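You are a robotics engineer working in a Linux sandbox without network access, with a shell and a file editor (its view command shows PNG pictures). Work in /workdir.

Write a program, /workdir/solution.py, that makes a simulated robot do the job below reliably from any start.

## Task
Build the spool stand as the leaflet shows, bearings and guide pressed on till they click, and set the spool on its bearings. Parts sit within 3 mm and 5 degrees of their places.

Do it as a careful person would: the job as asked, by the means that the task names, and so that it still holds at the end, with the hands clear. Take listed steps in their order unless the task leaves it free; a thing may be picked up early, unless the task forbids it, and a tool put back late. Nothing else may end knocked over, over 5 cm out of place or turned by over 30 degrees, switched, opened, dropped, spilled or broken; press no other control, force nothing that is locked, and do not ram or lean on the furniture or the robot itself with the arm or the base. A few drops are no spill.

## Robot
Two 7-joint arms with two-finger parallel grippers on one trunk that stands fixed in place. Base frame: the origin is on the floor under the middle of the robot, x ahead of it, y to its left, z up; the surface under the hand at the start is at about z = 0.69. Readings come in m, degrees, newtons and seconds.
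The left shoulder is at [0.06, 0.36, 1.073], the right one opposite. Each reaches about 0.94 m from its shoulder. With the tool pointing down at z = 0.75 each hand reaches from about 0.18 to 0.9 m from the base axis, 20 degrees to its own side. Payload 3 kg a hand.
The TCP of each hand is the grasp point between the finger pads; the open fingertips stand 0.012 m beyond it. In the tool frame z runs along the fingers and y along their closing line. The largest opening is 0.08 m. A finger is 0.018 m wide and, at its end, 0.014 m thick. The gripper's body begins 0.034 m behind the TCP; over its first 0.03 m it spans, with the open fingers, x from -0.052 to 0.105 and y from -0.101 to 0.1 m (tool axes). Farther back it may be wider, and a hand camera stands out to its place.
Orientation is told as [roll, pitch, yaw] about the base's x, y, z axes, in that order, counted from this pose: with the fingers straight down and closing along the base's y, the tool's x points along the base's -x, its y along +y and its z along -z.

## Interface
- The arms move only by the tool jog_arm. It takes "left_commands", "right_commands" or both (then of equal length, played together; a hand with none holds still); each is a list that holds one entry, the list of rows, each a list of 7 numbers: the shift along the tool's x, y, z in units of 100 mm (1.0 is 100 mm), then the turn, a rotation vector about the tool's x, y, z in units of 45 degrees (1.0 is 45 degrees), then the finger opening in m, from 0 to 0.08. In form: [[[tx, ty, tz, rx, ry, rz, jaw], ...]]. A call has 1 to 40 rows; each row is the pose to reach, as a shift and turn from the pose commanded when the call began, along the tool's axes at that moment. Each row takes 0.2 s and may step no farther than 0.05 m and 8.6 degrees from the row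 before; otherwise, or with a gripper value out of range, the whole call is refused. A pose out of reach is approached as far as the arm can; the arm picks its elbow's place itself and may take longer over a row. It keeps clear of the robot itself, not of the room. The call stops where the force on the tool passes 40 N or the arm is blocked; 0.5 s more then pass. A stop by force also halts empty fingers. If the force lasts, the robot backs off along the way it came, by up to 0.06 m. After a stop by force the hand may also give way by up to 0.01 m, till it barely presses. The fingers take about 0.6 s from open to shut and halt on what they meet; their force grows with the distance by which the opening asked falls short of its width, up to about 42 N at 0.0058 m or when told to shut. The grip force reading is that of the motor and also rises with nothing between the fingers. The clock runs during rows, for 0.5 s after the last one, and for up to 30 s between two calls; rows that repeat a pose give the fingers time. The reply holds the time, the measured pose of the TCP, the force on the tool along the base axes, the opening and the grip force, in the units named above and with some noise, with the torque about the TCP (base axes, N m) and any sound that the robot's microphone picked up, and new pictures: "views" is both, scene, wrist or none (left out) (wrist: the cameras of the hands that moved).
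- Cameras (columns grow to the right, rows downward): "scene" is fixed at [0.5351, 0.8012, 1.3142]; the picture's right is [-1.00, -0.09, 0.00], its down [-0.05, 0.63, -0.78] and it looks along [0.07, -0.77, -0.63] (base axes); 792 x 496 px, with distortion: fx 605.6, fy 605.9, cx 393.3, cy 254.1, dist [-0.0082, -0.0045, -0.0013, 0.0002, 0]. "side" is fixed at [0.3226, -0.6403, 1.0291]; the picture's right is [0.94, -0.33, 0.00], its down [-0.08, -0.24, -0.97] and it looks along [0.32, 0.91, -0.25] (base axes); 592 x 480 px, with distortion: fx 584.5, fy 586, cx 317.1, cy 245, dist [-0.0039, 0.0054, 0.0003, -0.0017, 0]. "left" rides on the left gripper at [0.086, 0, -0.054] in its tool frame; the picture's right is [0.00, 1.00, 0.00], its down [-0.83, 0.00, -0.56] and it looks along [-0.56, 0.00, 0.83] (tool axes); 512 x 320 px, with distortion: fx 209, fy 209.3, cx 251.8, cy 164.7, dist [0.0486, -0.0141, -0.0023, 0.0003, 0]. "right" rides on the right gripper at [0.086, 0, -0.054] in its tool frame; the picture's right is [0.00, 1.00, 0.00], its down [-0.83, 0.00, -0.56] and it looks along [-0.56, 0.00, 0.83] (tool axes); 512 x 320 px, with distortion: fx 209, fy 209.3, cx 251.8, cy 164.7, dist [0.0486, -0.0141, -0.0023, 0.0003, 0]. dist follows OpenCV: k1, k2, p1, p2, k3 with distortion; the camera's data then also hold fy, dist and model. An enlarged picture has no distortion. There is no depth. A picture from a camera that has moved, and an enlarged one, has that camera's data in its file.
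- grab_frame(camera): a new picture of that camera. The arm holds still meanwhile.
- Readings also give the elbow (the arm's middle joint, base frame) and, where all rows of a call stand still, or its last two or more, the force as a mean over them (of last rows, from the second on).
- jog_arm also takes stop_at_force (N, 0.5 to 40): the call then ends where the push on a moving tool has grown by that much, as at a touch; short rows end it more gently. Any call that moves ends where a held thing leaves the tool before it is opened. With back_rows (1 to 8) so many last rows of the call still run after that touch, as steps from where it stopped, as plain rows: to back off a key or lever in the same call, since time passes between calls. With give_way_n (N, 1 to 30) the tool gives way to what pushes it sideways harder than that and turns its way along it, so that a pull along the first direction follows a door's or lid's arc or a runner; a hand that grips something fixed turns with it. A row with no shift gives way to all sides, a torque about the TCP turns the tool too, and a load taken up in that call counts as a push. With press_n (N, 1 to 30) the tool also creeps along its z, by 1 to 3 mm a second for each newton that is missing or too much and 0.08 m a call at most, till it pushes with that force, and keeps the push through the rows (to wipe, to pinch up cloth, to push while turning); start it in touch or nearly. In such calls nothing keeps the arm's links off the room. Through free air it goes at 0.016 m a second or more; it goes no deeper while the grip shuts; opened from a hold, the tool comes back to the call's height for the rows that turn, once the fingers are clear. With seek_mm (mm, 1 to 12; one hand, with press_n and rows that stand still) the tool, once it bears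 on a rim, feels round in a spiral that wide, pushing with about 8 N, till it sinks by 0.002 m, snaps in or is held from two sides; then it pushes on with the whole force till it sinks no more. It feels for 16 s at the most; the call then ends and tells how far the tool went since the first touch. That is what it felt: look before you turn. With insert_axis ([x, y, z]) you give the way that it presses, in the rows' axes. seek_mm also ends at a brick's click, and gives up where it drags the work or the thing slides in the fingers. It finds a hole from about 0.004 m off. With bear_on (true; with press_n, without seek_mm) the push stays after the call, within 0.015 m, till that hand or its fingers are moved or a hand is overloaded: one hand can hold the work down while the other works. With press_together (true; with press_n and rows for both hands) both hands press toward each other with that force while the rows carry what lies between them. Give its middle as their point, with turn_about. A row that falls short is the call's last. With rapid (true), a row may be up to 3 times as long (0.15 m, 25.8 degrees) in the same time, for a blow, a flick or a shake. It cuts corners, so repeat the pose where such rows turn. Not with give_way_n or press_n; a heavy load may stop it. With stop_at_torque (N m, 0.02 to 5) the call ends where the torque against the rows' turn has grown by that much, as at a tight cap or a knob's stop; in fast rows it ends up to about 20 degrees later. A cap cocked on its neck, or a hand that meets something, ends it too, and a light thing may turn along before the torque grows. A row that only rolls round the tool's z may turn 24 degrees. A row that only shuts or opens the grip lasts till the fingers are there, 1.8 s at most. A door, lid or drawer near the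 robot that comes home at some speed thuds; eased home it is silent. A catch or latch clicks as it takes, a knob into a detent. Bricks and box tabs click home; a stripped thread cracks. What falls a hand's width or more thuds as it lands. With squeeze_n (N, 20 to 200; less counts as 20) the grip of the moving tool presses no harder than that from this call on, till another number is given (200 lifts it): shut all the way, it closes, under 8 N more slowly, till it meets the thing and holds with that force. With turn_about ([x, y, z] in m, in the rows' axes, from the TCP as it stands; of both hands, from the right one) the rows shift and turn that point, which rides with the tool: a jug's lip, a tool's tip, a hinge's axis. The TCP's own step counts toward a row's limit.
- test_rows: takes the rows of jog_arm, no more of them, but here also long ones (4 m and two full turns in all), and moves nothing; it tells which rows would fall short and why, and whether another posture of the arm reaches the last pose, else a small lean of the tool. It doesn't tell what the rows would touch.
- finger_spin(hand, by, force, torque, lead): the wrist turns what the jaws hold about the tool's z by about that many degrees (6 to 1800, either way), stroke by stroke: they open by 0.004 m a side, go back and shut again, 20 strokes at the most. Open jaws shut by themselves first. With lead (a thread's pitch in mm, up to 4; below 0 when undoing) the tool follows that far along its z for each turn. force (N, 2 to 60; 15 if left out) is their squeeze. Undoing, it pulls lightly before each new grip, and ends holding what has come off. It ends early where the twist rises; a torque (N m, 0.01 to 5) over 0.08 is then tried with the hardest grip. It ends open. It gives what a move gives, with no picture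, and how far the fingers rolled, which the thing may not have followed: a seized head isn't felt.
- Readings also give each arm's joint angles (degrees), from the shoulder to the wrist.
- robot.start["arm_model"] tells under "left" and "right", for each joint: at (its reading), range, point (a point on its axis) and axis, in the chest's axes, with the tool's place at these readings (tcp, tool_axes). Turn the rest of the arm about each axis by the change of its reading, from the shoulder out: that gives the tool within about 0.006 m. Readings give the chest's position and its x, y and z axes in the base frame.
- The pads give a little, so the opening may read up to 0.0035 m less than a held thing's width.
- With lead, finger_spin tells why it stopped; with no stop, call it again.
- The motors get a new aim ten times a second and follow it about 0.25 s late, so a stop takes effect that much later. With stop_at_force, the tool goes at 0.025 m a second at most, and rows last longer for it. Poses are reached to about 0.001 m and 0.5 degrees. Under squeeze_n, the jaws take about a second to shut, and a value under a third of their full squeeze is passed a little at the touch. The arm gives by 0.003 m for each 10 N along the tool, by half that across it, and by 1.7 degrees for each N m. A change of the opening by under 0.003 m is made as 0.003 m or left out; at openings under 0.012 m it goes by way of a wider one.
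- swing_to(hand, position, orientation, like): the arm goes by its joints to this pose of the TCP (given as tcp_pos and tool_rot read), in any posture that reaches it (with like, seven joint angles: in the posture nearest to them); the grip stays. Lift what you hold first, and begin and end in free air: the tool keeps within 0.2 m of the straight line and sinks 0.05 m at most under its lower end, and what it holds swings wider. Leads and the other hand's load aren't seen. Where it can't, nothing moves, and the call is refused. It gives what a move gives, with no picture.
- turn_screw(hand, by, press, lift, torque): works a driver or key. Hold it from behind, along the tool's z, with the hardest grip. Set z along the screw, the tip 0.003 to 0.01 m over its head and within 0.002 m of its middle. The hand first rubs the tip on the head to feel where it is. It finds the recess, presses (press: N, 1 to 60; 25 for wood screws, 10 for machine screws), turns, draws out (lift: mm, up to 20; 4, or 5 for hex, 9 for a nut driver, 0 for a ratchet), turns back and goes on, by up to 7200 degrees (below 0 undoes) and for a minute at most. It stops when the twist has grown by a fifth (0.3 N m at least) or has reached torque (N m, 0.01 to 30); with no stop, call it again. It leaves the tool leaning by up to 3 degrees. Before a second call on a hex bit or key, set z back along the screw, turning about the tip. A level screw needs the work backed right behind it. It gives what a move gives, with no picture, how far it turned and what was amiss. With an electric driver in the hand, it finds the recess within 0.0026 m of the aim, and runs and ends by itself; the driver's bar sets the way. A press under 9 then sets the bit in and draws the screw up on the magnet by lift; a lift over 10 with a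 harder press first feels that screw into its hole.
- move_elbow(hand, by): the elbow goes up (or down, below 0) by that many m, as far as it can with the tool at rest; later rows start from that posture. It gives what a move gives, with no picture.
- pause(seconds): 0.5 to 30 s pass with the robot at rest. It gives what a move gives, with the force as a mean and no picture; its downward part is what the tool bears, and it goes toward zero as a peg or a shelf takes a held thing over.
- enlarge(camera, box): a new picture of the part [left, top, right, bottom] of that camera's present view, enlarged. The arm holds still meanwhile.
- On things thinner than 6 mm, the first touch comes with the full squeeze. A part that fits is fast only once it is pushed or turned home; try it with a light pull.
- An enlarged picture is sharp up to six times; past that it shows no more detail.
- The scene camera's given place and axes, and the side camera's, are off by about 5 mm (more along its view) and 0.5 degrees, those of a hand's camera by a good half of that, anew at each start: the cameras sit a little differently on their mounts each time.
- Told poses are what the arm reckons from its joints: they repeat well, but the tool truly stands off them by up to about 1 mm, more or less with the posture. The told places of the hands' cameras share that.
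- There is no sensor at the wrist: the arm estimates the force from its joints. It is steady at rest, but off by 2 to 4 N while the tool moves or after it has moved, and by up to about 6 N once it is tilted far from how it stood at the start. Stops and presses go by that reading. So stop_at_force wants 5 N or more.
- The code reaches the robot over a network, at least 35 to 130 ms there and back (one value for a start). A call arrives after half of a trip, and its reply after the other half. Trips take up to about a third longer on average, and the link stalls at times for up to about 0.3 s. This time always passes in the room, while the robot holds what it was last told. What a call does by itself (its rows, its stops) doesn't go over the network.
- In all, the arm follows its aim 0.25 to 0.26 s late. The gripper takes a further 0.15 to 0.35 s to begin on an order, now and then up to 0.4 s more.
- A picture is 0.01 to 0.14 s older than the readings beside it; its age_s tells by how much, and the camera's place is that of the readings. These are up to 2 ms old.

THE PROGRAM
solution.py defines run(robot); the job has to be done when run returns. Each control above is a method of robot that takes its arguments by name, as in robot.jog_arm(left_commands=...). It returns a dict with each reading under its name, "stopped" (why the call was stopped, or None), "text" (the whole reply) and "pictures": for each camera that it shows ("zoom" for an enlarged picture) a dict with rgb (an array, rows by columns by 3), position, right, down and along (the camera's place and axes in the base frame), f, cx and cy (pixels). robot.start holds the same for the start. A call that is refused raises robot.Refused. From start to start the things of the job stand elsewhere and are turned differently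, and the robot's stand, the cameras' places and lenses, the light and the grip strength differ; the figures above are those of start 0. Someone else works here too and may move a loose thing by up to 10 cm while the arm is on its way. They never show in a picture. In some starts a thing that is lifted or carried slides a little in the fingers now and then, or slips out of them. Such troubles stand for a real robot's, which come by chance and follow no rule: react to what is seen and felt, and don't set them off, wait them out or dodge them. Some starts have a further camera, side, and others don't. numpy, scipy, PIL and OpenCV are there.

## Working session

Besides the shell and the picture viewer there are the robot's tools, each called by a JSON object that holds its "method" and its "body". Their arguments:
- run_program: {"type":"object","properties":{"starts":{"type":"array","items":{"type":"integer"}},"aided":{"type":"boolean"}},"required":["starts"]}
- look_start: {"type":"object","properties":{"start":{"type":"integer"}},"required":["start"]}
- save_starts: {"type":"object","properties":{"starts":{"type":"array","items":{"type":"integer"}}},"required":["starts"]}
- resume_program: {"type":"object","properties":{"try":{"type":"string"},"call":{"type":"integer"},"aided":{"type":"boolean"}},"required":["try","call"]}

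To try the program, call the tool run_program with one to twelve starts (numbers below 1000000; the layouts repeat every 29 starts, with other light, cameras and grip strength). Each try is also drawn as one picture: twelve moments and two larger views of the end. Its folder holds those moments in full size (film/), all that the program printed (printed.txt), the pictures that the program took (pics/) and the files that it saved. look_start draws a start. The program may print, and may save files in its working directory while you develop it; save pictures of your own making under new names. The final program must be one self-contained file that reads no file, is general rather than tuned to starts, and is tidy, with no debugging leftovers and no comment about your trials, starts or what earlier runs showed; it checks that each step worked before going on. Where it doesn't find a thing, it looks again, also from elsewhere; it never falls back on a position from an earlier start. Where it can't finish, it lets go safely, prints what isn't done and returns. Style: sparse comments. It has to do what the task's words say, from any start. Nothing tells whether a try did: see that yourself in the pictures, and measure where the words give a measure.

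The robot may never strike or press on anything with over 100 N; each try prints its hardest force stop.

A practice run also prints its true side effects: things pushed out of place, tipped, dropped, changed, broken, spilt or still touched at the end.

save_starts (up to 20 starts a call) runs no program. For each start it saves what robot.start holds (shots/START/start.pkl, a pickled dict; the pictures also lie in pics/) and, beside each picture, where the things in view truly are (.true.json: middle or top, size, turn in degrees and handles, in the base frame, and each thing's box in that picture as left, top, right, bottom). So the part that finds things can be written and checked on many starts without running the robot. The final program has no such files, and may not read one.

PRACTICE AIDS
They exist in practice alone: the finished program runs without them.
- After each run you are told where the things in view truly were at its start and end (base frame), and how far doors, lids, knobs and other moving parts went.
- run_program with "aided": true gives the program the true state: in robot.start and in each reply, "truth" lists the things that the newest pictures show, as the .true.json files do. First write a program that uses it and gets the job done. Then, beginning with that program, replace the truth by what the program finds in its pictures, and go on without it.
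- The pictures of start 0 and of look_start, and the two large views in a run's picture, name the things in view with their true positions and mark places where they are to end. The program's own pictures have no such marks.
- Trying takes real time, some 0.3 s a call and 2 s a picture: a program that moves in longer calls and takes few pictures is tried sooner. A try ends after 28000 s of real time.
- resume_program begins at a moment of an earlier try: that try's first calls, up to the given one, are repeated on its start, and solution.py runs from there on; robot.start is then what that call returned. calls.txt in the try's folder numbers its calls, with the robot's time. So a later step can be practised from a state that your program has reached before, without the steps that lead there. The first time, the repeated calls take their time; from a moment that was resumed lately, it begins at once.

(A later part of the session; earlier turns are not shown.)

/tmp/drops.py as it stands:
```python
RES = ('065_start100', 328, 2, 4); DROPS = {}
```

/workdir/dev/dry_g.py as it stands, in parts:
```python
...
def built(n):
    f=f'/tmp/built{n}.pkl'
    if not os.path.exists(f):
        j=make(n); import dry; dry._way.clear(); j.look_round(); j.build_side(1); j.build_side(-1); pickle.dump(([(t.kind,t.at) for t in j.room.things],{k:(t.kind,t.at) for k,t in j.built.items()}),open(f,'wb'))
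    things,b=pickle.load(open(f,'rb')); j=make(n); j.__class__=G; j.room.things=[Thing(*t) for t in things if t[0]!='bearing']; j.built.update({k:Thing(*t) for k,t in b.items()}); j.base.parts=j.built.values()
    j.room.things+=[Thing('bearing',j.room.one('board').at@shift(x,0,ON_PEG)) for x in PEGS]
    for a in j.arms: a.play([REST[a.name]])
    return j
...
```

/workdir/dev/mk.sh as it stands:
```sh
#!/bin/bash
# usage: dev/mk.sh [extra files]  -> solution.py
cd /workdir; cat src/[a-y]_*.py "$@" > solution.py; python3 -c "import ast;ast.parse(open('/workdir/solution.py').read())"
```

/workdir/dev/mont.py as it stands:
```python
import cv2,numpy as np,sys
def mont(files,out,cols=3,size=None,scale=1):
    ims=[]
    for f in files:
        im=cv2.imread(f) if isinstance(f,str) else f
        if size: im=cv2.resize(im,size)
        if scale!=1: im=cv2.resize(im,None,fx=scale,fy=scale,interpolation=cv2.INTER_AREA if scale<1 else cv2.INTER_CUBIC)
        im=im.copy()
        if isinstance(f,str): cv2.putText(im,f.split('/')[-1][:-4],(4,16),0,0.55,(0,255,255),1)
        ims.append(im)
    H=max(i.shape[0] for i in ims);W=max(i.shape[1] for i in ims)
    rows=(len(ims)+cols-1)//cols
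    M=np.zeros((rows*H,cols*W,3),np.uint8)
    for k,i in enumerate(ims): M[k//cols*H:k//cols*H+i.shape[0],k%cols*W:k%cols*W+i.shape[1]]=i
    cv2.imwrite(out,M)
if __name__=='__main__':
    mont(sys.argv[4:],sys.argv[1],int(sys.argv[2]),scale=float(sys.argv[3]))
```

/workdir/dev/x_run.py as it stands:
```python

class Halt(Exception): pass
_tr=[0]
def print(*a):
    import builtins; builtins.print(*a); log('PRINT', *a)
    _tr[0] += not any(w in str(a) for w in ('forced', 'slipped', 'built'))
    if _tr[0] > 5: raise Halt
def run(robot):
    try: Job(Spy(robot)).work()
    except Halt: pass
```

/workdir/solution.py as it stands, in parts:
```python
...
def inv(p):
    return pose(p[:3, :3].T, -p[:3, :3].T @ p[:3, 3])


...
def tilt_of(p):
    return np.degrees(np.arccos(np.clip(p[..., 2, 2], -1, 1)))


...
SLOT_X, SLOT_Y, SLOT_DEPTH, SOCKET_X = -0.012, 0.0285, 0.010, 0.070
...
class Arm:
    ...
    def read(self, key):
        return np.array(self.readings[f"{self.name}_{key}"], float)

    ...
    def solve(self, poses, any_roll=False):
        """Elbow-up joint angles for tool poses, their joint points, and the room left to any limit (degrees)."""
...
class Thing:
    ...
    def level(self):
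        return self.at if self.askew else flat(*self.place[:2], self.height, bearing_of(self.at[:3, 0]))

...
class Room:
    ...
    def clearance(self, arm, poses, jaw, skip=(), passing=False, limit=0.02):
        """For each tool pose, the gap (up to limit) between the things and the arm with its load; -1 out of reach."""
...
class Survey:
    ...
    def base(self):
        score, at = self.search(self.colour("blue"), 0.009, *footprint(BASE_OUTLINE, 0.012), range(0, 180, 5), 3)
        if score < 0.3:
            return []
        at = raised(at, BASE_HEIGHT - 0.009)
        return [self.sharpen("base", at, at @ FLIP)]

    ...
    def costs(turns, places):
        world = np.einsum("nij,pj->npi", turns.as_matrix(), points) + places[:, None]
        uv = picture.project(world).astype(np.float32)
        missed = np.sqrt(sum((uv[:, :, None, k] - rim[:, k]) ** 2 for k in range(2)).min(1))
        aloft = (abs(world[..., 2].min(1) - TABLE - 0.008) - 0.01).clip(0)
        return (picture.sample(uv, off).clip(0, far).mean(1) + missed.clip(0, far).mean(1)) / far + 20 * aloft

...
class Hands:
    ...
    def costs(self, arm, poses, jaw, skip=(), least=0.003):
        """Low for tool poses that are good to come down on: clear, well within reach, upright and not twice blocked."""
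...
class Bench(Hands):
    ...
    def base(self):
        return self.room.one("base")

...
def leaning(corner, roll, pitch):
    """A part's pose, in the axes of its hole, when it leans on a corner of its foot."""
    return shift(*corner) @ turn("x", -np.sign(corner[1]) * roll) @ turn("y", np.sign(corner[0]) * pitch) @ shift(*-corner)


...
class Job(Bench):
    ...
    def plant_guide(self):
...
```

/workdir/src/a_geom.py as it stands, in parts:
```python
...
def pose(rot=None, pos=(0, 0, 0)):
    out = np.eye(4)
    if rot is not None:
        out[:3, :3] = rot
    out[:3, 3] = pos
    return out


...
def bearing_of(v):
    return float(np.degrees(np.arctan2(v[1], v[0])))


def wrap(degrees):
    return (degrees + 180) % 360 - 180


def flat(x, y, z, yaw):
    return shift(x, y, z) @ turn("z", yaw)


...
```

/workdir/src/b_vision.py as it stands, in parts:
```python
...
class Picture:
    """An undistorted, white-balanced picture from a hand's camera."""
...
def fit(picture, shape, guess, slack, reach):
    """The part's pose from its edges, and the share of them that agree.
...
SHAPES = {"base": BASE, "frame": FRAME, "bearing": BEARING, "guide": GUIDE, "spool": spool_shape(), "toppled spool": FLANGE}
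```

```bash
cd /workdir; ls runs/071_start113/pics | tail -6; tail -8 runs/071_start113/calls.txt | cut -c1-200; for d in runs/06[03]_start* runs/070_start*; do echo -n "$(basename $d) "; grep 'seated True' $d/log.txt | tail -1 | sed 's/  */ /g' | cut -d' ' -f5-; echo; done | grep -v '^$'; cat dev/off.py
```

```text
580_zoom.json
580_zoom.png
581_zoom.json
581_zoom.png
590_zoom.json
590_zoom.png
533 1352.2 s enlarge
534 1353.4 s jog_arm
535 1355.2 s jog_arm
536 1356.0 s move_elbow
537 1361.4 s jog_arm
538 1362.6 s jog_arm
539 1363.9 s move_elbow
540 1366.5 s jog_arm
060_start67 [ 0.31 -0.17 0.27] rpy[-0.05 1.11 -0.25]
060_start68 [ 1.07 -0.11 -0.51] rpy[-0.05 19.63 0.13]
060_start69 [-0.23 0.2 -0.47] rpy[ -0.03 32.98 179.52]
060_start70 [0.4 1.16 0.36] rpy[ 0.06 31.79 0.51]
060_start71 [-0.34 0.5 -0.3 ] rpy[178.93 -80.69 0.78]
060_start72 [-0.95 0.63 -0.21] rpy[178.65 -79.47 1.14]
060_start73 [-0.59 0.52 -0.34] rpy[-178.99 -80.35 -1.2 ]
060_start74 [0.56 0.18 0.1 ] rpy[ 0.12 19. -0.58]
060_start75 [0.23 0.47 0.35] rpy[-0.11 -0.38 0.17]
060_start76 [-0.23 1.56 -0.92] rpy[ -0.05 9.47 179.94]
060_start77 [ 0.28 0.28 -0.44] rpy[ -0.35 27.9 179.81]
060_start78 
063_start79 
063_start80 [-0.6 -0.02 0.25] rpy[ -0.86 -78.18 0.77]
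063_start81 [-0.72 0.09 0.09] rpy[ 0.12 1.51 179.94]
063_start82 [ 0.24 0.56 -0.14] rpy[ 0.14 29.56 179.88]
063_start83 [0.66 0.35 0.03] rpy[ 0.11 41.26 -179.84]
063_start84 [-0.31 0.68 -0.22] rpy[-146.02 -89.74 -34.09]
063_start85 [-0.36 0.93 0.37] rpy[179.45 -78.81 0.39]
063_start86 [ 0.13 -1.06 -0.19] rpy[ 0.12 9.22 -179.9 ]
063_start87 [ 0.05 0.92 -0.61] rpy[ -0.05 9.48 179.87]
063_start88 [ 0.38 -0.81 0.01] rpy[ 0.35 30.01 0.27]
063_start89 [-0.14 -0.45 -0.4 ] rpy[ 0.17 -0.62 -0.2 ]
063_start90 [-0.41 -0.15 -0.25] rpy[-179.04 -83.19 178.87]
070_start101 [-0.54 1.75 0.34] rpy[179.57 -78.86 0.29]
070_start102 [0.22 0.05 0.11] rpy[ 178.97 -80.95 -179.09]
070_start103 [ 1.47 0.24 -0.39] rpy[0.19 8.68 0.21]
070_start104 [ 0.19 0.94 -0.35] rpy[-0.06 41.71 0.03]
070_start105 [ 0.16 0.21 -0.01] rpy[ -0.19 2.34 179.85]
070_start106 [ 1.83 0.06 -0.16] rpy[ -0.1 29.32 180. ]
070_start107 [ 5.71 0.06 -0.54] rpy[ 0.11 0.29 -0.18]
070_start108 [-0.45 0.26 -0.81] rpy[-0.17 -0.73 -0.07]
070_start109 [-0.52 -0.13 -0.49] rpy[ -0.37 -79.17 0.32]
070_start110 [-0.59 1.06 -0.55] rpy[ -0.37 0.48 179.9 ]
070_start111 [ 0.2 -0.82 0.28] rpy[ 0.09 30.91 -179.9 ]
070_start112 [ 0.56 -0.69 0.88] rpy[ 0.2 41.59 179.93]
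from lib import *
class Fake:
    class Refused(Exception): pass
    def __init__(s,n,st):
        s.start={**pickle.load(open(f'/workdir/shots/{n%29 if not os.path.exists(f"/workdir/shots/{n}") else n}/start.pkl','rb')),**st['readings']}
def offline(run,call):
    st=pickle.load(open(f'/workdir/runs/{run}/state{call:03d}.pkl','rb'))
    def und(d):
        if d: t=Thing(*d[:3]); t.height=d[3]; return t
    j=Job(Fake(int(run.split('start')[1]),st)); j.room.top=st['top']; j.fitted=st['fitted']; j.spool_taken=st.get('taken','guide' in st['built']); j.room.things=[und(t) for t in st['things']]; j.built.update({k:und(t) for k,t in st['built'].items()})
    for b in j.room.all('base'): b.parts=j.built.values()
    for a,d in zip(j.arms,st['arms']): a.__dict__.update(d,load=und(d['load']))
    return j
```

View /workdir/runs/071_start113/film.png

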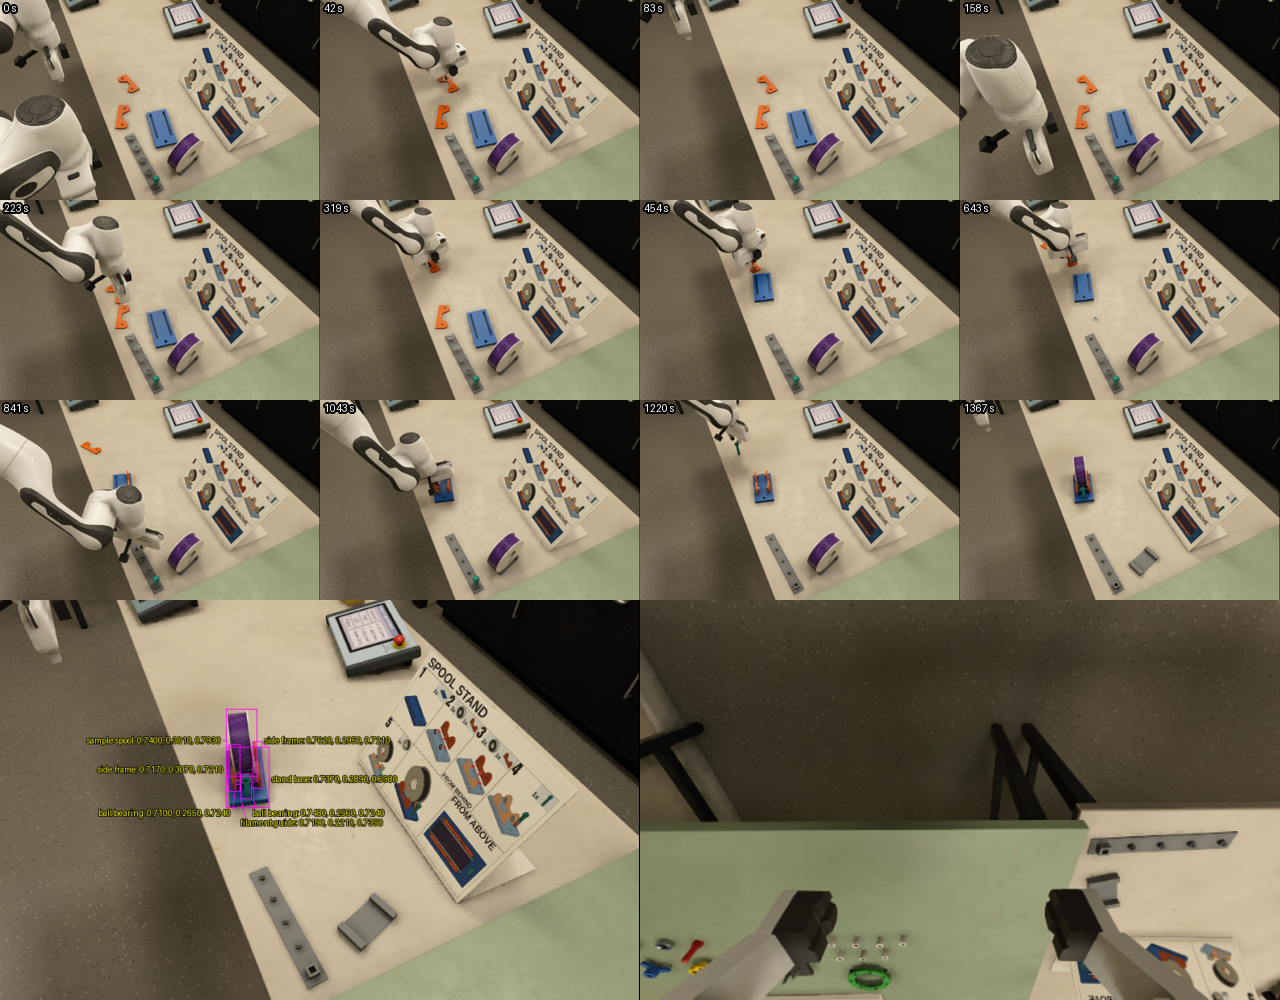

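```bash
cd /workdir/dev; cat > t1.py <<'EOF'
from lib import *
import json,glob
from PIL import Image
def last(run,k=-1):
    f=sorted(glob.glob(f'/workdir/runs/{run}/pics/*_zoom.png'))[k]; j=json.load(open(f[:-3]+'json')); j['rgb']=np.array(Image.open(f).convert('RGB'))
    rot=Rotation.from_matrix(np.stack([j['right'],j['down'],j['along']],1)).as_matrix()
    return Picture(j,pose(rot,j['position']),np.eye(4))
for run,c,yaw in (('071_start113',(0.74,0.301,0.793),-105),('071_start114',(0.722,0.219,0.793),-80)):
    p=last(run)
    for y0 in (yaw,yaw-5,yaw+5):
        at,sh=fit(p,SHAPES['spool'],flat(*c,y0),(0.005,0.005,0.005,5,0,5),0.008)
        ax=at[:3,1]; print(run,'from',y0,'share',round(sh,2),'axis off base',round(wrap(bearing_of(ax)-90-yaw),2),'lean',round(np.degrees(np.arcsin(ax[2])),2))
EOF
python3 t1.py; cd ../runs/071_start113; awk '$2>1040 && $2<1260' calls.txt | awk '{printf "%s:%s:%s ", $1,$2,substr($4,1,3)}'; echo; ls pics | grep png | tail -32 | tr '\n' ' '
```

```text
071_start113 from -105 share 0.96 axis off base 0.47 lean -0.16
071_start113 from -110 share 0.96 axis off base 0.46 lean -0.17
071_start113 from -100 share 0.96 axis off base 0.47 lean -0.16
071_start114 from -80 share 0.96 axis off base -0.22 lean 0.3
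071_start114 from -85 share 0.96 axis off base -0.23 lean 0.29
071_start114 from -75 share 0.96 axis off base -0.22 lean 0.3
421:1043.4:jog 422:1051.4:jog 423:1053.0:jog 424:1054.0:jog 425:1055.5:jog 426:1057.3:jog 427:1057.4:enl 428:1058.5:jog 429:1061.0:jog 430:1062.8:jog 431:1067.3:jog 432:1068.8:jog 433:1070.3:jog 434:1079.4:jog 435:1083.7:jog 436:1083.8:enl 437:1085.0:jog 438:1088.6:jog 439:1090.6:jog 440:1092.4:jog 441:1096.5:jog 442:1097.8:mov 443:1098.7:mov 444:1107.6:jog 445:1109.5:jog 446:1113.2:jog 447:1114.6:jog 448:1116.1:jog 449:1117.7:jog 450:1125.3:jog 451:1126.3:jog 452:1132.7:jog 453:1132.8:enl 454:1132.8:enl 455:1134.5:enl 456:1137.2:enl 457:1142.9:jog 458:1149.2:jog 459:1150.3:jog 460:1150.4:enl 461:1157.6:jog 462:1164.6:jog 463:1164.6:enl 464:1167.0:jog 465:1170.4:jog 466:1172.0:jog 467:1173.4:jog 468:1175.1:jog 469:1176.0:mov 470:1176.8:mov 471:1178.5:jog 472:1185.7:jog 473:1192.2:jog 474:1192.3:enl 475:1192.4:enl 476:1194.1:enl 477:1197.1:enl 478:1203.8:jog 479:1209.4:jog 480:1209.5:enl 481:1215.5:jog 482:1218.4:jog 483:1218.5:enl 484:1219.8:jog 485:1223.1:jog 486:1224.9:jog 487:1226.7:jog 488:1232.7:jog 489:1232.8:enl 490:1232.9:enl 491:1238.2:jog 492:1239.4:jog 493:1241.2:jog 494:1245.5:jog 495:1253.5:jog 496:1254.9:jog 497:1259.8:jog 
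395_zoom.png 396_zoom.png 412_zoom.png 420_zoom.png 421_zoom.png 435_zoom.png 439_zoom.png 446_zoom.png 458_zoom.png 470_zoom.png 471_zoom.png 480_zoom.png 489_zoom.png 507_zoom.png 508_zoom.png 509_zoom.png 510_zoom.png 514_zoom.png 518_zoom.png 529_zoom.png 530_zoom.png 531_zoom.png 532_zoom.png 535_zoom.png 538_zoom.png 545_zoom.png 546_zoom.png 560_zoom.png 567_zoom.png 580_zoom.png 581_zoom.png 590_zoom.png 
```

```bash
cd /workdir/runs/071_start113; python3 ../../dev/mont.py /tmp/m.jpg 3 0.8 pics/489_zoom.png pics/510_zoom.png pics/514_zoom.png pics/518_zoom.png pics/535_zoom.png pics/538_zoom.png; for n in 489 514 518 535 538; do python3 -c "
import json,numpy as np;j=json.load(open('pics/${n}_zoom.json'));print($n,np.round(j['position'],3),np.round(j['along'],2),np.round(j['right'],2))"; done
```

```text
489 [ 0.736 -0.19   0.891] [-0.07 -0.   -1.  ] [ 0.05 -1.   -0.  ]
514 [0.625 0.533 0.914] [ 0.49  0.28 -0.82] [-0.5   0.87  0.  ]
518 [0.694 0.592 0.902] [ 0.22 -0.38 -0.9 ] [-0.87 -0.49 -0.01]
535 [0.626 0.535 0.914] [ 0.49  0.28 -0.83] [-0.5   0.87 -0.  ]
538 [0.629 0.539 0.848] [ 0.49  0.28 -0.83] [-0.5   0.87 -0.  ]
```

View /tmp/m.jpg

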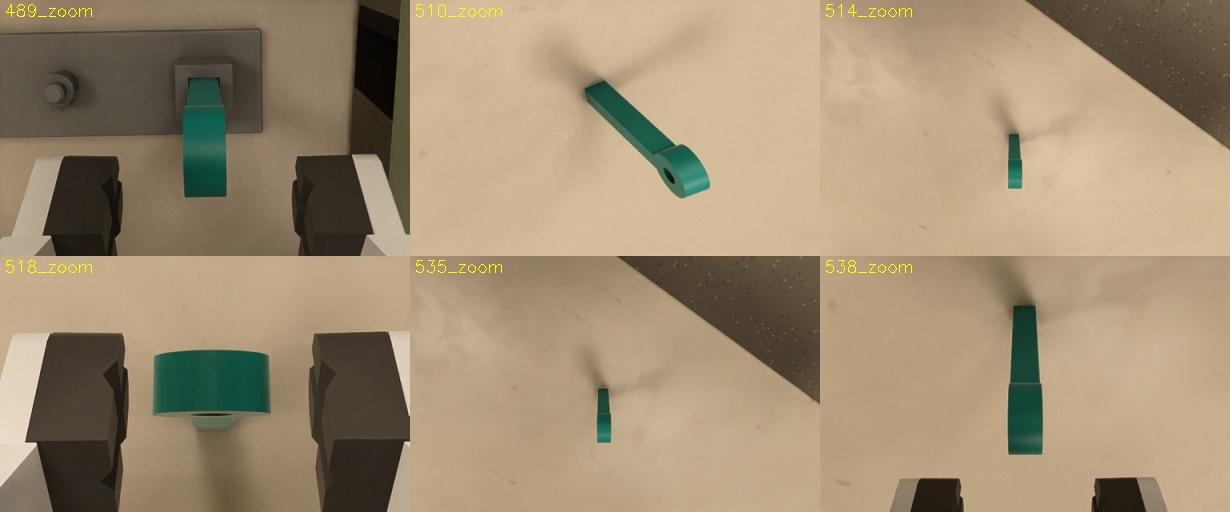

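```bash
cd /workdir/dev; ./mk.sh; cat > t1.py <<'EOF'
import sys; sys.argv=['x','999999',]
import warnings; warnings.filterwarnings("ignore")
src=open('dry_g.py').read().split('for seed in')[0]; exec(src)
import traceback
rng=np.random.default_rng(0)
for k in range(14):
    j=built(26); j.room.things=[t for t in j.room.things if t.kind!='bearing']; d=rng.normal(size=3)*(k>0)
    j.base.at=flat(0.737+0.004*d[0],0.289+0.004*d[1],0.706,-105+d[2]*3)
    try: j.plant_guide(); print(k,'ok',np.round(180-tilt_of(j.left.aim)),j.notes)
    except Trouble as e:
        print(k,e,'/'.join(f.name for f in traceback.extract_tb(e.__traceback__)[2:]))
        tb=e.__traceback__
        while tb.tb_next: tb=tb.tb_next
        L=tb.tb_frame.f_locals; a=L['arm']; t=L['target']; q,_,r=a.solve([a.aim,t]); print('  ',np.round(t[:3,3]*1000),q.astype(int),r,j.room.clearance(a,[t],a.width,passing=True), np.round(180-tilt_of(t)))
        s=L['straight']; print('  ',a.solve(s,True)[2].astype(int))
EOF
OMP_NUM_THREADS=1 python3 t1.py; cp /tmp/final_v1.py ../solution.py
```

```text
0 the left arm finds no clear way stand_guide/feel_foot/travel
   [734. 217. 784.] [[  43   70    0   54  -35   39 -107]
 [  12   78    0   32   -1  100   -2]] [ 14.17 -90.  ] [-1.] 30.0
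   [ 14  16  18  20  21  22  23  24  24  24  24  24  24  23  22  21  19  17  15  12   9   4  -2 -90]
1 ok 0.0 ['lg']
2 the left arm finds no clear way stand_guide/feel_foot/travel
   [737. 221. 784.] [[  43   70    0   54  -35   39 -107]
 [  12   78    0   32   -2  100   -4]] [ 14.17 -90.  ] [-1.] 30.0
   [ 14  16  18  20  21  22  23  23  24  24  24  23  23  22  21  20  18  16  14  11   8   4  -2 -90 -90]
3 ok 0.0 ['lg']
4 ok 0.0 ['lg']
5 left unreachable [730. 215. 756.] -8 q[12 80  0 32 -1 98 -3] from [12 74  0 38 -1 97 -3] stand_guide/feel_foot/lower/feel/playTraceback (most recent call last):
  File "/workdir/dev/t1.py", line 9, in <module>
    try: j.plant_guide(); print(k,'ok',np.round(180-tilt_of(j.left.aim)),j.notes)
         ~~~~~~~~~~~~~^^
  File "<string>", line 1838, in plant_guide
  File "<string>", line 1826, in stand_guide
  File "<string>", line 1807, in feel_foot
  File "/workdir/dev/dry.py", line 33, in lower
    arm.feel(target,step=step); f=sys._getframe(1).f_code.co_name
    ~~~~~~~~^^^^^^^^^^^^^^^^^^
  File "<string>", line 514, in feel
  File "/workdir/dev/dry.py", line 9, in play
    if r<-3: raise Trouble(f'{s.name} unreachable {np.round(path[-1][:3,3]*1000)} {r:.0f} q{s.solve(path[-1])[0][0].astype(int)} from {s.read("joint angles").astype(int)}')
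             ^^^^^^^^^^^^^^^^^^^^^^^^^^^^^^^^^^^^^^^^^^^^^^^^^^^^^^^^^^^^^^^^^^^^^^^^^^^^^^^^^^^^^^^^^^^^^^^^^^^^^^^^^^^^^^^^^^^^^^^^^^^^^^^^^^^^^^^^^^^^^^^^^^^^^^^^^^^^^^^
lib.Trouble: left unreachable [730. 215. 756.] -8 q[12 80  0 32 -1 98 -3] from [12 74  0 38 -1 97 -3]

During handling of the above exception, another exception occurred:

Traceback (most recent call last):
  File "/workdir/dev/t1.py", line 14, in <module>
    L=tb.tb_frame.f_locals; a=L['arm']; t=L['target']; q,_,r=a.solve([a.aim,t]); print('  ',np.round(t[:3,3]*1000),q.astype(int),r,j.room.clearance(a,[t],a.width,passing=True), np.round(180-tilt_of(t)))
                              ~^^^^^^^
KeyError: "local variable ''arm'' is not defined"
```

```bash
cd /workdir/dev; ./mk.sh; cat > t1.py <<'EOF'
import sys; sys.argv=['x','999999',]
import warnings; warnings.filterwarnings("ignore")
src=open('dry_g.py').read().split('for seed in')[0]; exec(src)
j=built(26); j.room.things=[t for t in j.room.things if t.kind!='bearing']
j.base.at=flat(0.737,0.289,0.706,-105)
try: j.plant_guide()
except Trouble as e: print(e)
a=j.left
for yaw in (0,180):
    for c in itertools.product((-0.005, 0.005), (-0.005, 0.005), [0]):
        tools=[j.base.level@flat(SOCKET_X,0,0,yaw)@at@inv(a.load.at) for at in (np.eye(4),leaning(np.array(c),12,12))]
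        q,_,r=a.solve(tools); print(yaw,c,np.round(j.costs(a,tools,0.03,[j.base])),r.astype(int),q.astype(int).tolist())
print(a.range)
EOF
OMP_NUM_THREADS=1 python3 t1.py; cp /tmp/final_v1.py ../solution.py
```

```text
the left arm finds no clear way
0 (-0.005, -0.005, 0) [inf 47.] [23 35] [[8, 45, 0, 113, -21, -9, -165], [12, 43, 0, 103, 128, 15, 55]]
0 (-0.005, 0.005, 0) [inf inf] [23 -6] [[8, 45, 0, 113, -21, -9, -165], [12, 45, 0, 102, 40, 17, -215]]
0 (0.005, -0.005, 0) [inf 45.] [23 23] [[8, 45, 0, 113, -21, -9, -165], [10, 44, 0, 101, -140, 11, -48]]
0 (0.005, 0.005, 0) [inf 22.] [23 47] [[8, 45, 0, 113, -21, -9, -165], [11, 45, 0, 103, -39, 14, -151]]
180 (-0.005, -0.005, 0) [42. inf] [  9 -90] [[12, 69, 0, 49, -1, 90, -2], [19, 102, -6, 32, -13, 141, 10]]
180 (-0.005, 0.005, 0) [42. 24.] [ 9 38] [[12, 69, 0, 49, -1, 90, -2], [15, 54, 0, 78, -11, 66, 11]]
180 (0.005, -0.005, 0) [42. inf] [  9 -90] [[12, 69, 0, 49, -1, 90, -2], [-3, 127, 27, 32, 24, 173, -80]]
180 (0.005, 0.005, 0) [42. 23.] [ 9 36] [[12, 69, 0, 49, -1, 90, -2], [8, 55, 0, 76, 8, 67, -15]]
[[-164.  164.]
 [ -99.   99.]
 [-164.  164.]
 [   6.  174.]
 [-164.  164.]
 [ -33.  179.]
 [-209.  119.]]
```

```bash
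cd /workdir; cp /tmp/final_v1.py dev/final_v1.py; echo "DROPS = {'guide': (1,40,1.0), 'spool': (1,40,1.0), 'frame': (1,70,0.3), 'bearing': (1,45,0.4)}" > /tmp/drops.py; dev/mk.sh dev/hooks.py /tmp/drops.py dev/x_drop.py dev/x_run.py; df -h /workdir | tail -1; du -sh runs
```

```text
/dev/vda        252G   17G   65G  21% /
16G	runs
```

{"method": "run_program", "body": {"starts": [125,126,127,128,129,130,131,132,133,134,135,136], "aided": true}}

```text
start 125: the program ran to its end; ended at 1187 s after 488 calls; force stops 0; side effects: none; picture: runs/072_start125/film.png
truly, at the start (base frame, m): stand base middle [0.689, 0.125, 0.698], turned -11.0 degrees; side frame middle [0.554, 0.362, 0.699], turned -120.0 degrees; side frame middle [0.707, 0.27, 0.699], turned 38.0 degrees; sample spool middle [0.657, -0.064, 0.766], turned 4.0 degrees; ball bearing middle [0.53, 0.187, 0.705], turned -85.0 degrees; ball bearing middle [0.535, 0.135, 0.705], turned -85.0 degrees; ball bearing middle [0.539, 0.082, 0.705], turned -85.0 degrees; ball bearing middle [0.543, 0.029, 0.705], turned -85.0 degrees; filament guide middle [0.547, -0.024, 0.733], turned -85.0 degrees; peg board middle [0.539, 0.082, 0.699], turned -85.0 degrees; spool cradle middle [0.657, -0.064, 0.698], turned 4.0 degrees
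truly, at the end (base frame, m): stand base middle [0.683, 0.261, 0.698], turned -29.0 degrees; side frame middle [0.684, 0.288, 0.721], turned -29.0 degrees; side frame middle [0.661, 0.246, 0.721], turned 151.0 degrees; sample spool middle [0.673, 0.268, 0.793], turned 151.0 degrees; ball bearing middle [0.646, 0.305, 0.724], turned -30.0 degrees; ball bearing middle [0.719, 0.264, 0.724], turned 168.0 degrees; ball bearing middle [0.7, 0.229, 0.724], turned -30.0 degrees; ball bearing middle [0.626, 0.27, 0.724], turned -179.0 degrees; filament guide middle [0.745, 0.227, 0.735], turned 150.0 degrees; roller middle [0.765, -0.489, 0.749], turned -90.0 degrees; roller middle [0.771, -0.541, 0.749], turned -90.0 degrees
truly, parts that move: spare teaching panel stop button slides from 0 (shut) to 5 (open) mm: 0 at the start, 0 to 0 on the way, 0 at the end
the first frame: forced drop of the frame
the first frame: forced drop of the bearing
the guide: forced drop of the guide
the spool: forced drop of the spool
The stand is built and carries the spool.

start 126: the program ran to its end; ended at 1190 s after 475 calls; force stops 2, the hardest at 40 N; side effects: none; picture: runs/072_start126/film.png
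truly, at the start (base frame, m): stand base middle [0.736, 0.056, 0.698], turned 10.0 degrees; side frame middle [0.591, 0.372, 0.699], turned 46.0 degrees; side frame middle [0.672, 0.22, 0.699], turned 155.0 degrees; sample spool middle [0.779, -0.057, 0.766], turned -8.0 degrees; ball bearing middle [0.581, 0.096, 0.705], turned -90.0 degrees; ball bearing middle [0.581, 0.043, 0.705], turned -90.0 degrees; ball bearing middle [0.58, -0.01, 0.705], turned -90.0 degrees; ball bearing middle [0.58, -0.063, 0.705], turned -90.0 degrees; filament guide middle [0.58, -0.116, 0.733], turned -90.0 degrees; spool cradle middle [0.779, -0.057, 0.698], turned -8.0 degrees; peg board middle [0.58, -0.01, 0.699], turned -90.0 degrees
truly, at the end (base frame, m): stand base middle [0.715, 0.193, 0.698], turned 19.0 degrees; side frame middle [0.696, 0.211, 0.721], turned 19.0 degrees; side frame middle [0.711, 0.167, 0.721], turned -161.0 degrees; sample spool middle [0.704, 0.19, 0.793], turned -161.0 degrees; ball bearing middle [0.658, 0.194, 0.724], turned -162.0 degrees; ball bearing middle [0.737, 0.221, 0.724], turned 38.0 degrees; ball bearing middle [0.75, 0.184, 0.724], turned 19.0 degrees; ball bearing middle [0.67, 0.157, 0.724], turned 147.0 degrees; filament guide middle [0.781, 0.215, 0.735], turned -162.0 degrees
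truly, parts that move: spare teaching panel stop button slides from 0 (shut) to 5 (open) mm: 0 at the start, 0 to 0 on the way, 0 at the end
the first frame: forced drop of the frame
the guide: forced drop of the guide
the guide: the left hand has no room there
the spool: forced drop of the spool
The stand is built and carries the spool.

start 127: the program ran to its end; ended at 1399 s after 568 calls; force stops 0; side effects: none; picture: runs/072_start127/film.png
truly, at the start (base frame, m): stand base middle [0.755, 0.096, 0.698], turned -87.0 degrees; side frame middle [0.637, 0.295, 0.699], turned -91.0 degrees; side frame middle [0.744, 0.309, 0.699], turned -86.0 degrees; sample spool middle [0.769, -0.118, 0.766], turned -2.0 degrees; ball bearing middle [0.62, 0.157, 0.705], turned -82.0 degrees; ball bearing middle [0.627, 0.104, 0.705], turned -82.0 degrees; ball bearing middle [0.635, 0.052, 0.705], turned -82.0 degrees; ball bearing middle [0.642, -0.001, 0.705], turned -82.0 degrees; filament guide middle [0.65, -0.053, 0.733], turned -82.0 degrees; spool cradle middle [0.769, -0.118, 0.698], turned -2.0 degrees; peg board middle [0.635, 0.052, 0.699], turned -82.0 degrees; leaflet middle [0.961, 0.057, 0.823], turned -91.0 degrees
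truly, at the end (base frame, m): stand base middle [0.689, 0.3, 0.698], turned -85.0 degrees; side frame middle [0.665, 0.31, 0.721], turned 95.0 degrees; side frame middle [0.71, 0.315, 0.721], turned -85.0 degrees; sample spool middle [0.748, 0.274, 0.753], turned 78.0 degrees; ball bearing middle [0.702, 0.356, 0.724], turned -87.0 degrees; ball bearing middle [0.71, 0.273, 0.724], turned -87.0 degrees; ball bearing middle [0.673, 0.269, 0.724], turned 93.0 degrees; ball bearing middle [0.665, 0.353, 0.724], turned -24.0 degrees; filament guide middle [0.695, 0.231, 0.735], turned -84.0 degrees; peg board middle [0.635, 0.052, 0.699], turned -82.0 degrees; leaflet middle [0.961, 0.057, 0.823], turned -91.0 degrees; spool cradle middle [0.768, -0.118, 0.698], turned -2.0 degrees
the first frame: forced drop of the frame
the second frame: the frame slipped out of the left hand
the guide: forced drop of the guide
the guide: the guide is not where it was
the spool: the spool has slid out to the fingertips
the spool: forced drop of the spool
the spool: the spool is not where it was
the spool: the spool is not where it was
the spool: the spool is not where it was
the spool: the spool is not where it was

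start 128: the program ran to its end; ended at 2613 s after 978 calls; force stops 0; side effects: none; picture: runs/072_start128/film.png
truly, at the start (base frame, m): stand base middle [0.799, 0.036, 0.698], turned 87.0 degrees; side frame middle [0.642, 0.294, 0.699], turned -91.0 degrees; side frame middle [0.8, 0.223, 0.699], turned 61.0 degrees; sample spool middle [0.748, -0.149, 0.766], turned 13.0 degrees; ball bearing middle [0.626, 0.012, 0.705], turned -89.0 degrees; ball bearing middle [0.627, -0.041, 0.705], turned -89.0 degrees; ball bearing middle [0.628, -0.094, 0.705], turned -89.0 degrees; ball bearing middle [0.629, -0.147, 0.705], turned -89.0 degrees; filament guide middle [0.63, -0.2, 0.733], turned -89.0 degrees; peg board middle [0.628, -0.094, 0.699], turned -89.0 degrees; spool cradle middle [0.748, -0.149, 0.698], turned 13.0 degrees
truly, at the end (base frame, m): stand base middle [0.688, 0.152, 0.698], turned 94.0 degrees; side frame middle [0.666, 0.139, 0.721], turned 94.0 degrees; side frame middle [0.712, 0.142, 0.721], turned -86.0 degrees; sample spool middle [0.721, 0.025, 0.739], turned 9.0 degrees; ball bearing middle [0.673, 0.097, 0.724], turned 91.0 degrees; ball bearing middle [0.668, 0.181, 0.724], turned 92.0 degrees; ball bearing middle [0.705, 0.183, 0.724], turned 91.0 degrees; ball bearing middle [0.711, 0.1, 0.724], turned 91.0 degrees; filament guide middle [0.783, 0.092, 0.695], turned -47.0 degrees; leaflet middle [1.07, 0.056, 0.823], turned -93.0 degrees; spool cradle middle [0.748, -0.148, 0.698], turned 13.0 degrees; peg board middle [0.628, -0.095, 0.699], turned -89.0 degrees
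the first frame: the frame slipped out of the left hand
the first frame: forced drop of the bearing
the first frame: the bearing slipped out of the left hand
the first frame: the frame slipped out of the left hand
the first frame: forced drop of the frame
the first frame: the finger missed the base's slot
the second frame: the bearing slipped out of the left hand
the second frame: the bearing slipped out of the left hand
the guide: forced drop of the guide
the guide: the left hand has no room there
the guide: forced drop of the spool
the guide: there is no getting at the guide
the guide: there is no getting at the guide
the guide: there is no getting at the guide
the guide: there is no getting at the guide

start 129: the program ran to its end; ended at 1573 s after 619 calls; force stops 0; side effects: none; picture: runs/072_start129/film.png
truly, at the start (base frame, m): stand base middle [0.798, -0.074, 0.698], turned -147.0 degrees; side frame middle [0.601, 0.175, 0.699], turned -93.0 degrees; side frame middle [0.748, 0.109, 0.699], turned -135.0 degrees; sample spool middle [0.775, -0.268, 0.766], turned -9.0 degrees; ball bearing middle [0.619, -0.03, 0.705], turned -87.0 degrees; ball bearing middle [0.623, -0.083, 0.705], turned -87.0 degrees; ball bearing middle [0.626, -0.136, 0.705], turned -87.0 degrees; ball bearing middle [0.629, -0.189, 0.705], turned -87.0 degrees; filament guide middle [0.632, -0.242, 0.733], turned -87.0 degrees; peg board middle [0.626, -0.136, 0.699], turned -87.0 degrees; spool cradle middle [0.775, -0.268, 0.698], turned -9.0 degrees
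truly, at the end (base frame, m): stand base middle [0.661, 0.132, 0.698], turned -147.0 degrees; side frame middle [0.684, 0.119, 0.721], turned -147.0 degrees; side frame middle [0.658, 0.158, 0.721], turned 33.0 degrees; sample spool middle [0.671, 0.138, 0.793], turned -146.0 degrees; ball bearing middle [0.717, 0.145, 0.724], turned -150.0 degrees; ball bearing middle [0.646, 0.099, 0.724], turned -148.0 degrees; ball bearing middle [0.625, 0.132, 0.724], turned 33.0 degrees; ball bearing middle [0.695, 0.178, 0.724], turned 7.0 degrees; filament guide middle [0.603, 0.093, 0.735], turned 34.0 degrees
the first frame: forced drop of the bearing
the second frame: forced drop of the frame
the guide: forced drop of the guide
the spool: forced drop of the spool
the spool: the left hand has no room there
The stand is built and carries the spool.

start 130: the program ran to its end; ended at 1309 s after 520 calls; force stops 0; side effects: none; picture: runs/072_start130/film.png
truly, at the start (base frame, m): stand base middle [0.743, -0.065, 0.698], turned -143.0 degrees; side frame middle [0.575, 0.138, 0.699], turned -79.0 degrees; side frame middle [0.809, 0.136, 0.699], turned -127.0 degrees; sample spool middle [0.776, -0.228, 0.766], turned -16.0 degrees; ball bearing middle [0.592, -0.001, 0.705], turned -95.0 degrees; ball bearing middle [0.588, -0.053, 0.705], turned -95.0 degrees; ball bearing middle [0.584, -0.106, 0.705], turned -95.0 degrees; ball bearing middle [0.58, -0.159, 0.705], turned -95.0 degrees; filament guide middle [0.575, -0.212, 0.733], turned -95.0 degrees; peg board middle [0.584, -0.106, 0.699], turned -95.0 degrees; spool cradle middle [0.776, -0.228, 0.698], turned -16.0 degrees
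truly, at the end (base frame, m): stand base middle [0.721, 0.198, 0.698], turned -131.0 degrees; side frame middle [0.747, 0.192, 0.721], turned -131.0 degrees; side frame middle [0.711, 0.223, 0.721], turned 49.0 degrees; sample spool middle [0.729, 0.208, 0.793], turned -130.0 degrees; ball bearing middle [0.771, 0.227, 0.724], turned 49.0 degrees; ball bearing middle [0.716, 0.163, 0.724], turned -131.0 degrees; ball bearing middle [0.686, 0.189, 0.724], turned 49.0 degrees; ball bearing middle [0.741, 0.252, 0.724], turned 49.0 degrees; filament guide middle [0.675, 0.145, 0.735], turned -131.0 degrees
truly, parts that move: spare teaching panel stop button slides from 0 (shut) to 5 (open) mm: 0 at the start, 0 to 0 on the way, 0 at the end
the first frame: forced drop of the bearing
the second frame: forced drop of the frame
the guide: forced drop of the guide
the spool: forced drop of the spool
The stand is built and carries the spool.

start 131: the program ran to its end; ended at 1486 s after 574 calls; force stops 0; side effects: sp spool on the floor; picture: runs/072_start131/film.png
truly, at the start (base frame, m): stand base middle [0.81, -0.104, 0.698], turned 159.0 degrees; side frame middle [0.641, 0.193, 0.699], turned -96.0 degrees; side frame middle [0.728, 0.201, 0.699], turned -86.0 degrees; sample spool middle [0.815, -0.254, 0.766], turned -19.0 degrees; ball bearing middle [0.67, -0.018, 0.705], turned -95.0 degrees; ball bearing middle [0.665, -0.071, 0.705], turned -95.0 degrees; ball bearing middle [0.661, -0.124, 0.705], turned -95.0 degrees; ball bearing middle [0.656, -0.177, 0.705], turned -95.0 degrees; filament guide middle [0.651, -0.229, 0.733], turned -95.0 degrees; peg board middle [0.661, -0.124, 0.699], turned -95.0 degrees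; spool cradle middle [0.815, -0.254, 0.698], turned -19.0 degrees
truly, at the end (base frame, m): stand base middle [0.736, 0.25, 0.698], turned -159.0 degrees; side frame middle [0.739, 0.276, 0.721], turned 21.0 degrees; side frame middle [0.756, 0.233, 0.721], turned -159.0 degrees; sample spool middle [0.31, 0.067, 0.023], turned 125.0 degrees; ball bearing middle [0.793, 0.252, 0.724], turned -161.0 degrees; ball bearing middle [0.715, 0.222, 0.724], turned -161.0 degrees; ball bearing middle [0.702, 0.257, 0.724], turned 21.0 degrees; ball bearing middle [0.78, 0.287, 0.724], turned 21.0 degrees; filament guide middle [0.671, 0.225, 0.735], turned 22.0 degrees
truly, parts that move: spare teaching panel stop button slides from 0 (shut) to 5 (open) mm: 0 at the start, 0 to 0 on the way, 0 at the end
the first frame: forced drop of the frame
the second frame: forced drop of the bearing
the guide: forced drop of the guide
the spool: forced drop of the spool
the spool: no spool is in sight
the spool: no spool is in sight
the spool: no spool is in sight
the spool: no spool is in sight
the spool: no spool is in sight
the spool: no spool is in sight

start 132: the program ran to its end; ended at 1407 s after 548 calls; force stops 0; side effects: none; picture: runs/072_start132/film.png
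truly, at the start (base frame, m): stand base middle [0.731, 0.044, 0.698], turned 22.0 degrees; side frame middle [0.587, 0.303, 0.699], turned 114.0 degrees; side frame middle [0.724, 0.253, 0.699], turned -80.0 degrees; sample spool middle [0.766, -0.084, 0.766], turned -4.0 degrees; ball bearing middle [0.599, 0.161, 0.705], turned -97.0 degrees; ball bearing middle [0.593, 0.108, 0.705], turned -97.0 degrees; ball bearing middle [0.587, 0.056, 0.705], turned -97.0 degrees; ball bearing middle [0.581, 0.003, 0.705], turned -97.0 degrees; filament guide middle [0.575, -0.05, 0.733], turned -97.0 degrees; peg board middle [0.587, 0.056, 0.699], turned -97.0 degrees; spool cradle middle [0.766, -0.084, 0.698], turned -4.0 degrees
truly, at the end (base frame, m): stand base middle [0.692, 0.327, 0.698], turned 17.0 degrees; side frame middle [0.673, 0.346, 0.721], turned 17.0 degrees; side frame middle [0.687, 0.302, 0.721], turned -163.0 degrees; sample spool middle [0.68, 0.324, 0.793], turned 17.0 degrees; ball bearing middle [0.634, 0.33, 0.724], turned -163.0 degrees; ball bearing middle [0.714, 0.355, 0.724], turned -163.0 degrees; ball bearing middle [0.726, 0.318, 0.724], turned -164.0 degrees; ball bearing middle [0.646, 0.293, 0.724], turned -159.0 degrees; filament guide middle [0.758, 0.348, 0.735], turned -162.0 degrees
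the first frame: forced drop of the bearing
the first frame: forced drop of the frame
the guide: forced drop of the guide
the spool: forced drop of the spool
The stand is built and carries the spool.

start 133: the program ran to its end; ended at 1137 s after 482 calls; force stops 0; side effects: sp frame1 is still touched; picture: runs/072_start133/film.png
truly, at the start (base frame, m): stand base middle [0.758, -0.029, 0.698], turned -36.0 degrees; side frame middle [0.571, 0.193, 0.699], turned -99.0 degrees; side frame middle [0.738, 0.217, 0.699], turned -72.0 degrees; sample spool middle [0.757, -0.187, 0.766], turned -29.0 degrees; ball bearing middle [0.625, 0.007, 0.705], turned -98.0 degrees; ball bearing middle [0.618, -0.046, 0.705], turned -98.0 degrees; ball bearing middle [0.61, -0.098, 0.705], turned -98.0 degrees; ball bearing middle [0.603, -0.151, 0.705], turned -98.0 degrees; filament guide middle [0.595, -0.203, 0.733], turned -98.0 degrees; peg board middle [0.61, -0.098, 0.699], turned -98.0 degrees; spool cradle middle [0.757, -0.187, 0.698], turned -29.0 degrees
truly, at the end (base frame, m): stand base middle [0.687, 0.183, 0.698], turned -33.0 degrees; side frame middle [0.6, 0.559, 0.699], turned -75.0 degrees; side frame middle [0.706, 0.227, 0.861], turned -100.0 degrees; sample spool middle [0.757, -0.187, 0.766], turned -29.0 degrees; ball bearing middle [0.71, 0.26, 0.835], turned -55.0 degrees; ball bearing middle [0.699, 0.2, 0.893], turned -78.0 degrees; ball bearing middle [0.61, -0.098, 0.705], turned -98.0 degrees; ball bearing middle [0.603, -0.151, 0.705], turned -98.0 degrees; filament guide middle [0.595, -0.203, 0.733], turned -98.0 degrees; peg board middle [0.61, -0.098, 0.699], turned -98.0 degrees; leaflet middle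 [0.97, -0.049, 0.823], turned -90.0 degrees; spool cradle middle [0.757, -0.187, 0.698], turned -29.0 degrees
the first frame: the bearing slipped out of the left hand
the first frame: forced drop of the bearing
the first frame: forced drop of the frame
the first frame: the frame slipped out of the left hand
the first frame: the right arm fell short
the first frame: the right arm fell short
the first frame: the right arm fell short
the first frame: the right arm fell short
the first frame: the right arm fell short
the first frame: the right arm fell short

start 134: the program ran to its end; ended at 1278 s after 510 calls; force stops 0; side effects: none; picture: runs/072_start134/film.png
truly, at the start (base frame, m): stand base middle [0.739, 0.076, 0.698], turned -165.0 degrees; side frame middle [0.772, 0.248, 0.699], turned -86.0 degrees; side frame middle [0.648, 0.301, 0.699], turned -67.0 degrees; sample spool middle [0.753, -0.048, 0.766], turned -14.0 degrees; ball bearing middle [0.604, 0.12, 0.705], turned -93.0 degrees; ball bearing middle [0.602, 0.067, 0.705], turned -93.0 degrees; ball bearing middle [0.599, 0.014, 0.705], turned -93.0 degrees; ball bearing middle [0.596, -0.038, 0.705], turned -93.0 degrees; filament guide middle [0.593, -0.091, 0.733], turned -93.0 degrees; spool cradle middle [0.753, -0.048, 0.698], turned -14.0 degrees; peg board middle [0.599, 0.014, 0.699], turned -93.0 degrees
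truly, at the end (base frame, m): stand base middle [0.707, 0.284, 0.698], turned -173.0 degrees; side frame middle [0.716, 0.309, 0.721], turned 7.0 degrees; side frame middle [0.721, 0.263, 0.721], turned -173.0 degrees; sample spool middle [0.719, 0.286, 0.793], turned 7.0 degrees; ball bearing middle [0.763, 0.271, 0.724], turned -173.0 degrees; ball bearing middle [0.679, 0.262, 0.724], turned -174.0 degrees; ball bearing middle [0.675, 0.301, 0.724], turned 6.0 degrees; ball bearing middle [0.758, 0.31, 0.724], turned 6.0 degrees; filament guide middle [0.637, 0.276, 0.735], turned 7.0 degrees
the first frame: forced drop of the frame
the first frame: forced drop of the bearing
the guide: forced drop of the guide
the guide: forced drop of the spool
The stand is built and carries the spool.

start 135: the program ran to its end; ended at 1723 s after 703 calls; force stops 0; side effects: none; picture: runs/072_start135/film.png
truly, at the start (base frame, m): stand base middle [0.818, 0.196, 0.698], turned 107.0 degrees; side frame middle [0.618, 0.299, 0.699], turned -107.0 degrees; side frame middle [0.707, 0.276, 0.699], turned 87.0 degrees; sample spool middle [0.819, -0.039, 0.766], turned 4.0 degrees; ball bearing middle [0.635, 0.161, 0.705], turned -74.0 degrees; ball bearing middle [0.65, 0.11, 0.705], turned -74.0 degrees; ball bearing middle [0.665, 0.059, 0.705], turned -74.0 degrees; ball bearing middle [0.679, 0.008, 0.705], turned -74.0 degrees; filament guide middle [0.694, -0.043, 0.733], turned -74.0 degrees; peg board middle [0.665, 0.059, 0.699], turned -74.0 degrees
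truly, at the end (base frame, m): stand base middle [0.667, 0.323, 0.698], turned 105.0 degrees; side frame middle [0.647, 0.306, 0.721], turned 105.0 degrees; side frame middle [0.693, 0.318, 0.721], turned -75.0 degrees; sample spool middle [0.669, 0.312, 0.793], turned 105.0 degrees; ball bearing middle [0.662, 0.266, 0.724], turned 105.0 degrees; ball bearing middle [0.64, 0.347, 0.724], turned 105.0 degrees; ball bearing middle [0.679, 0.358, 0.724], turned 105.0 degrees; ball bearing middle [0.7, 0.276, 0.724], turned -73.0 degrees; filament guide middle [0.649, 0.391, 0.735], turned -75.0 degrees
the first frame: the frame slipped out of the left hand
the first frame: the bearing slipped out of the left hand
the first frame: forced drop of the bearing
the first frame: forced drop of the frame
the second frame: the bearing slipped out of the left hand
the guide: forced drop of the guide
the spool: forced drop of the spool
The stand is built and carries the spool.

start 136: the program ran to its end; ended at 1217 s after 505 calls; force stops 0; side effects: none; picture: runs/072_start136/film.png
truly, at the start (base frame, m): stand base middle [0.698, 0.027, 0.698], turned 23.0 degrees; side frame middle [0.608, 0.337, 0.699], turned -94.0 degrees; side frame middle [0.649, 0.198, 0.699], turned -43.0 degrees; sample spool middle [0.645, -0.133, 0.766], turned 11.0 degrees; ball bearing middle [0.518, 0.059, 0.705], turned -87.0 degrees; ball bearing middle [0.521, 0.006, 0.705], turned -87.0 degrees; ball bearing middle [0.524, -0.047, 0.705], turned -87.0 degrees; ball bearing middle [0.527, -0.1, 0.705], turned -87.0 degrees; filament guide middle [0.529, -0.153, 0.733], turned -87.0 degrees; spool cradle middle [0.645, -0.133, 0.698], turned 11.0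 degrees; peg board middle [0.524, -0.047, 0.699], turned -87.0 degrees; roller middle [0.765, -0.539, 0.749], turned -90.0 degrees; roller middle [0.771, -0.591, 0.749], turned -90.0 degrees; roller middle [0.821, -0.587, 0.749], turned -90.0 degrees
truly, at the end (base frame, m): stand base middle [0.63, 0.192, 0.698], turned 31.0 degrees; side frame middle [0.632, 0.165, 0.721], turned -149.0 degrees; side frame middle [0.607, 0.205, 0.721], turned 31.0 degrees; sample spool middle [0.62, 0.185, 0.793], turned 31.0 degrees; ball bearing middle [0.666, 0.19, 0.724], turned -149.0 degrees; ball bearing middle [0.594, 0.147, 0.724], turned -149.0 degrees; ball bearing middle [0.573, 0.18, 0.724], turned 31.0 degrees; ball bearing middle [0.645, 0.224, 0.724], turned 31.0 degrees; filament guide middle [0.69, 0.228, 0.735], turned 32.0 degrees; roller middle [0.765, -0.539, 0.749], turned -90.0 degrees
truly, parts that move: spare teaching panel stop button slides from 0 (shut) to 5 (open) mm: 0 at the start, 0 to 0 on the way, 0 at the end
the first frame: forced drop of the bearing
the first frame: forced drop of the frame
the guide: forced drop of the guide
the spool: forced drop of the spool
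The stand is built and carries the spool.
```

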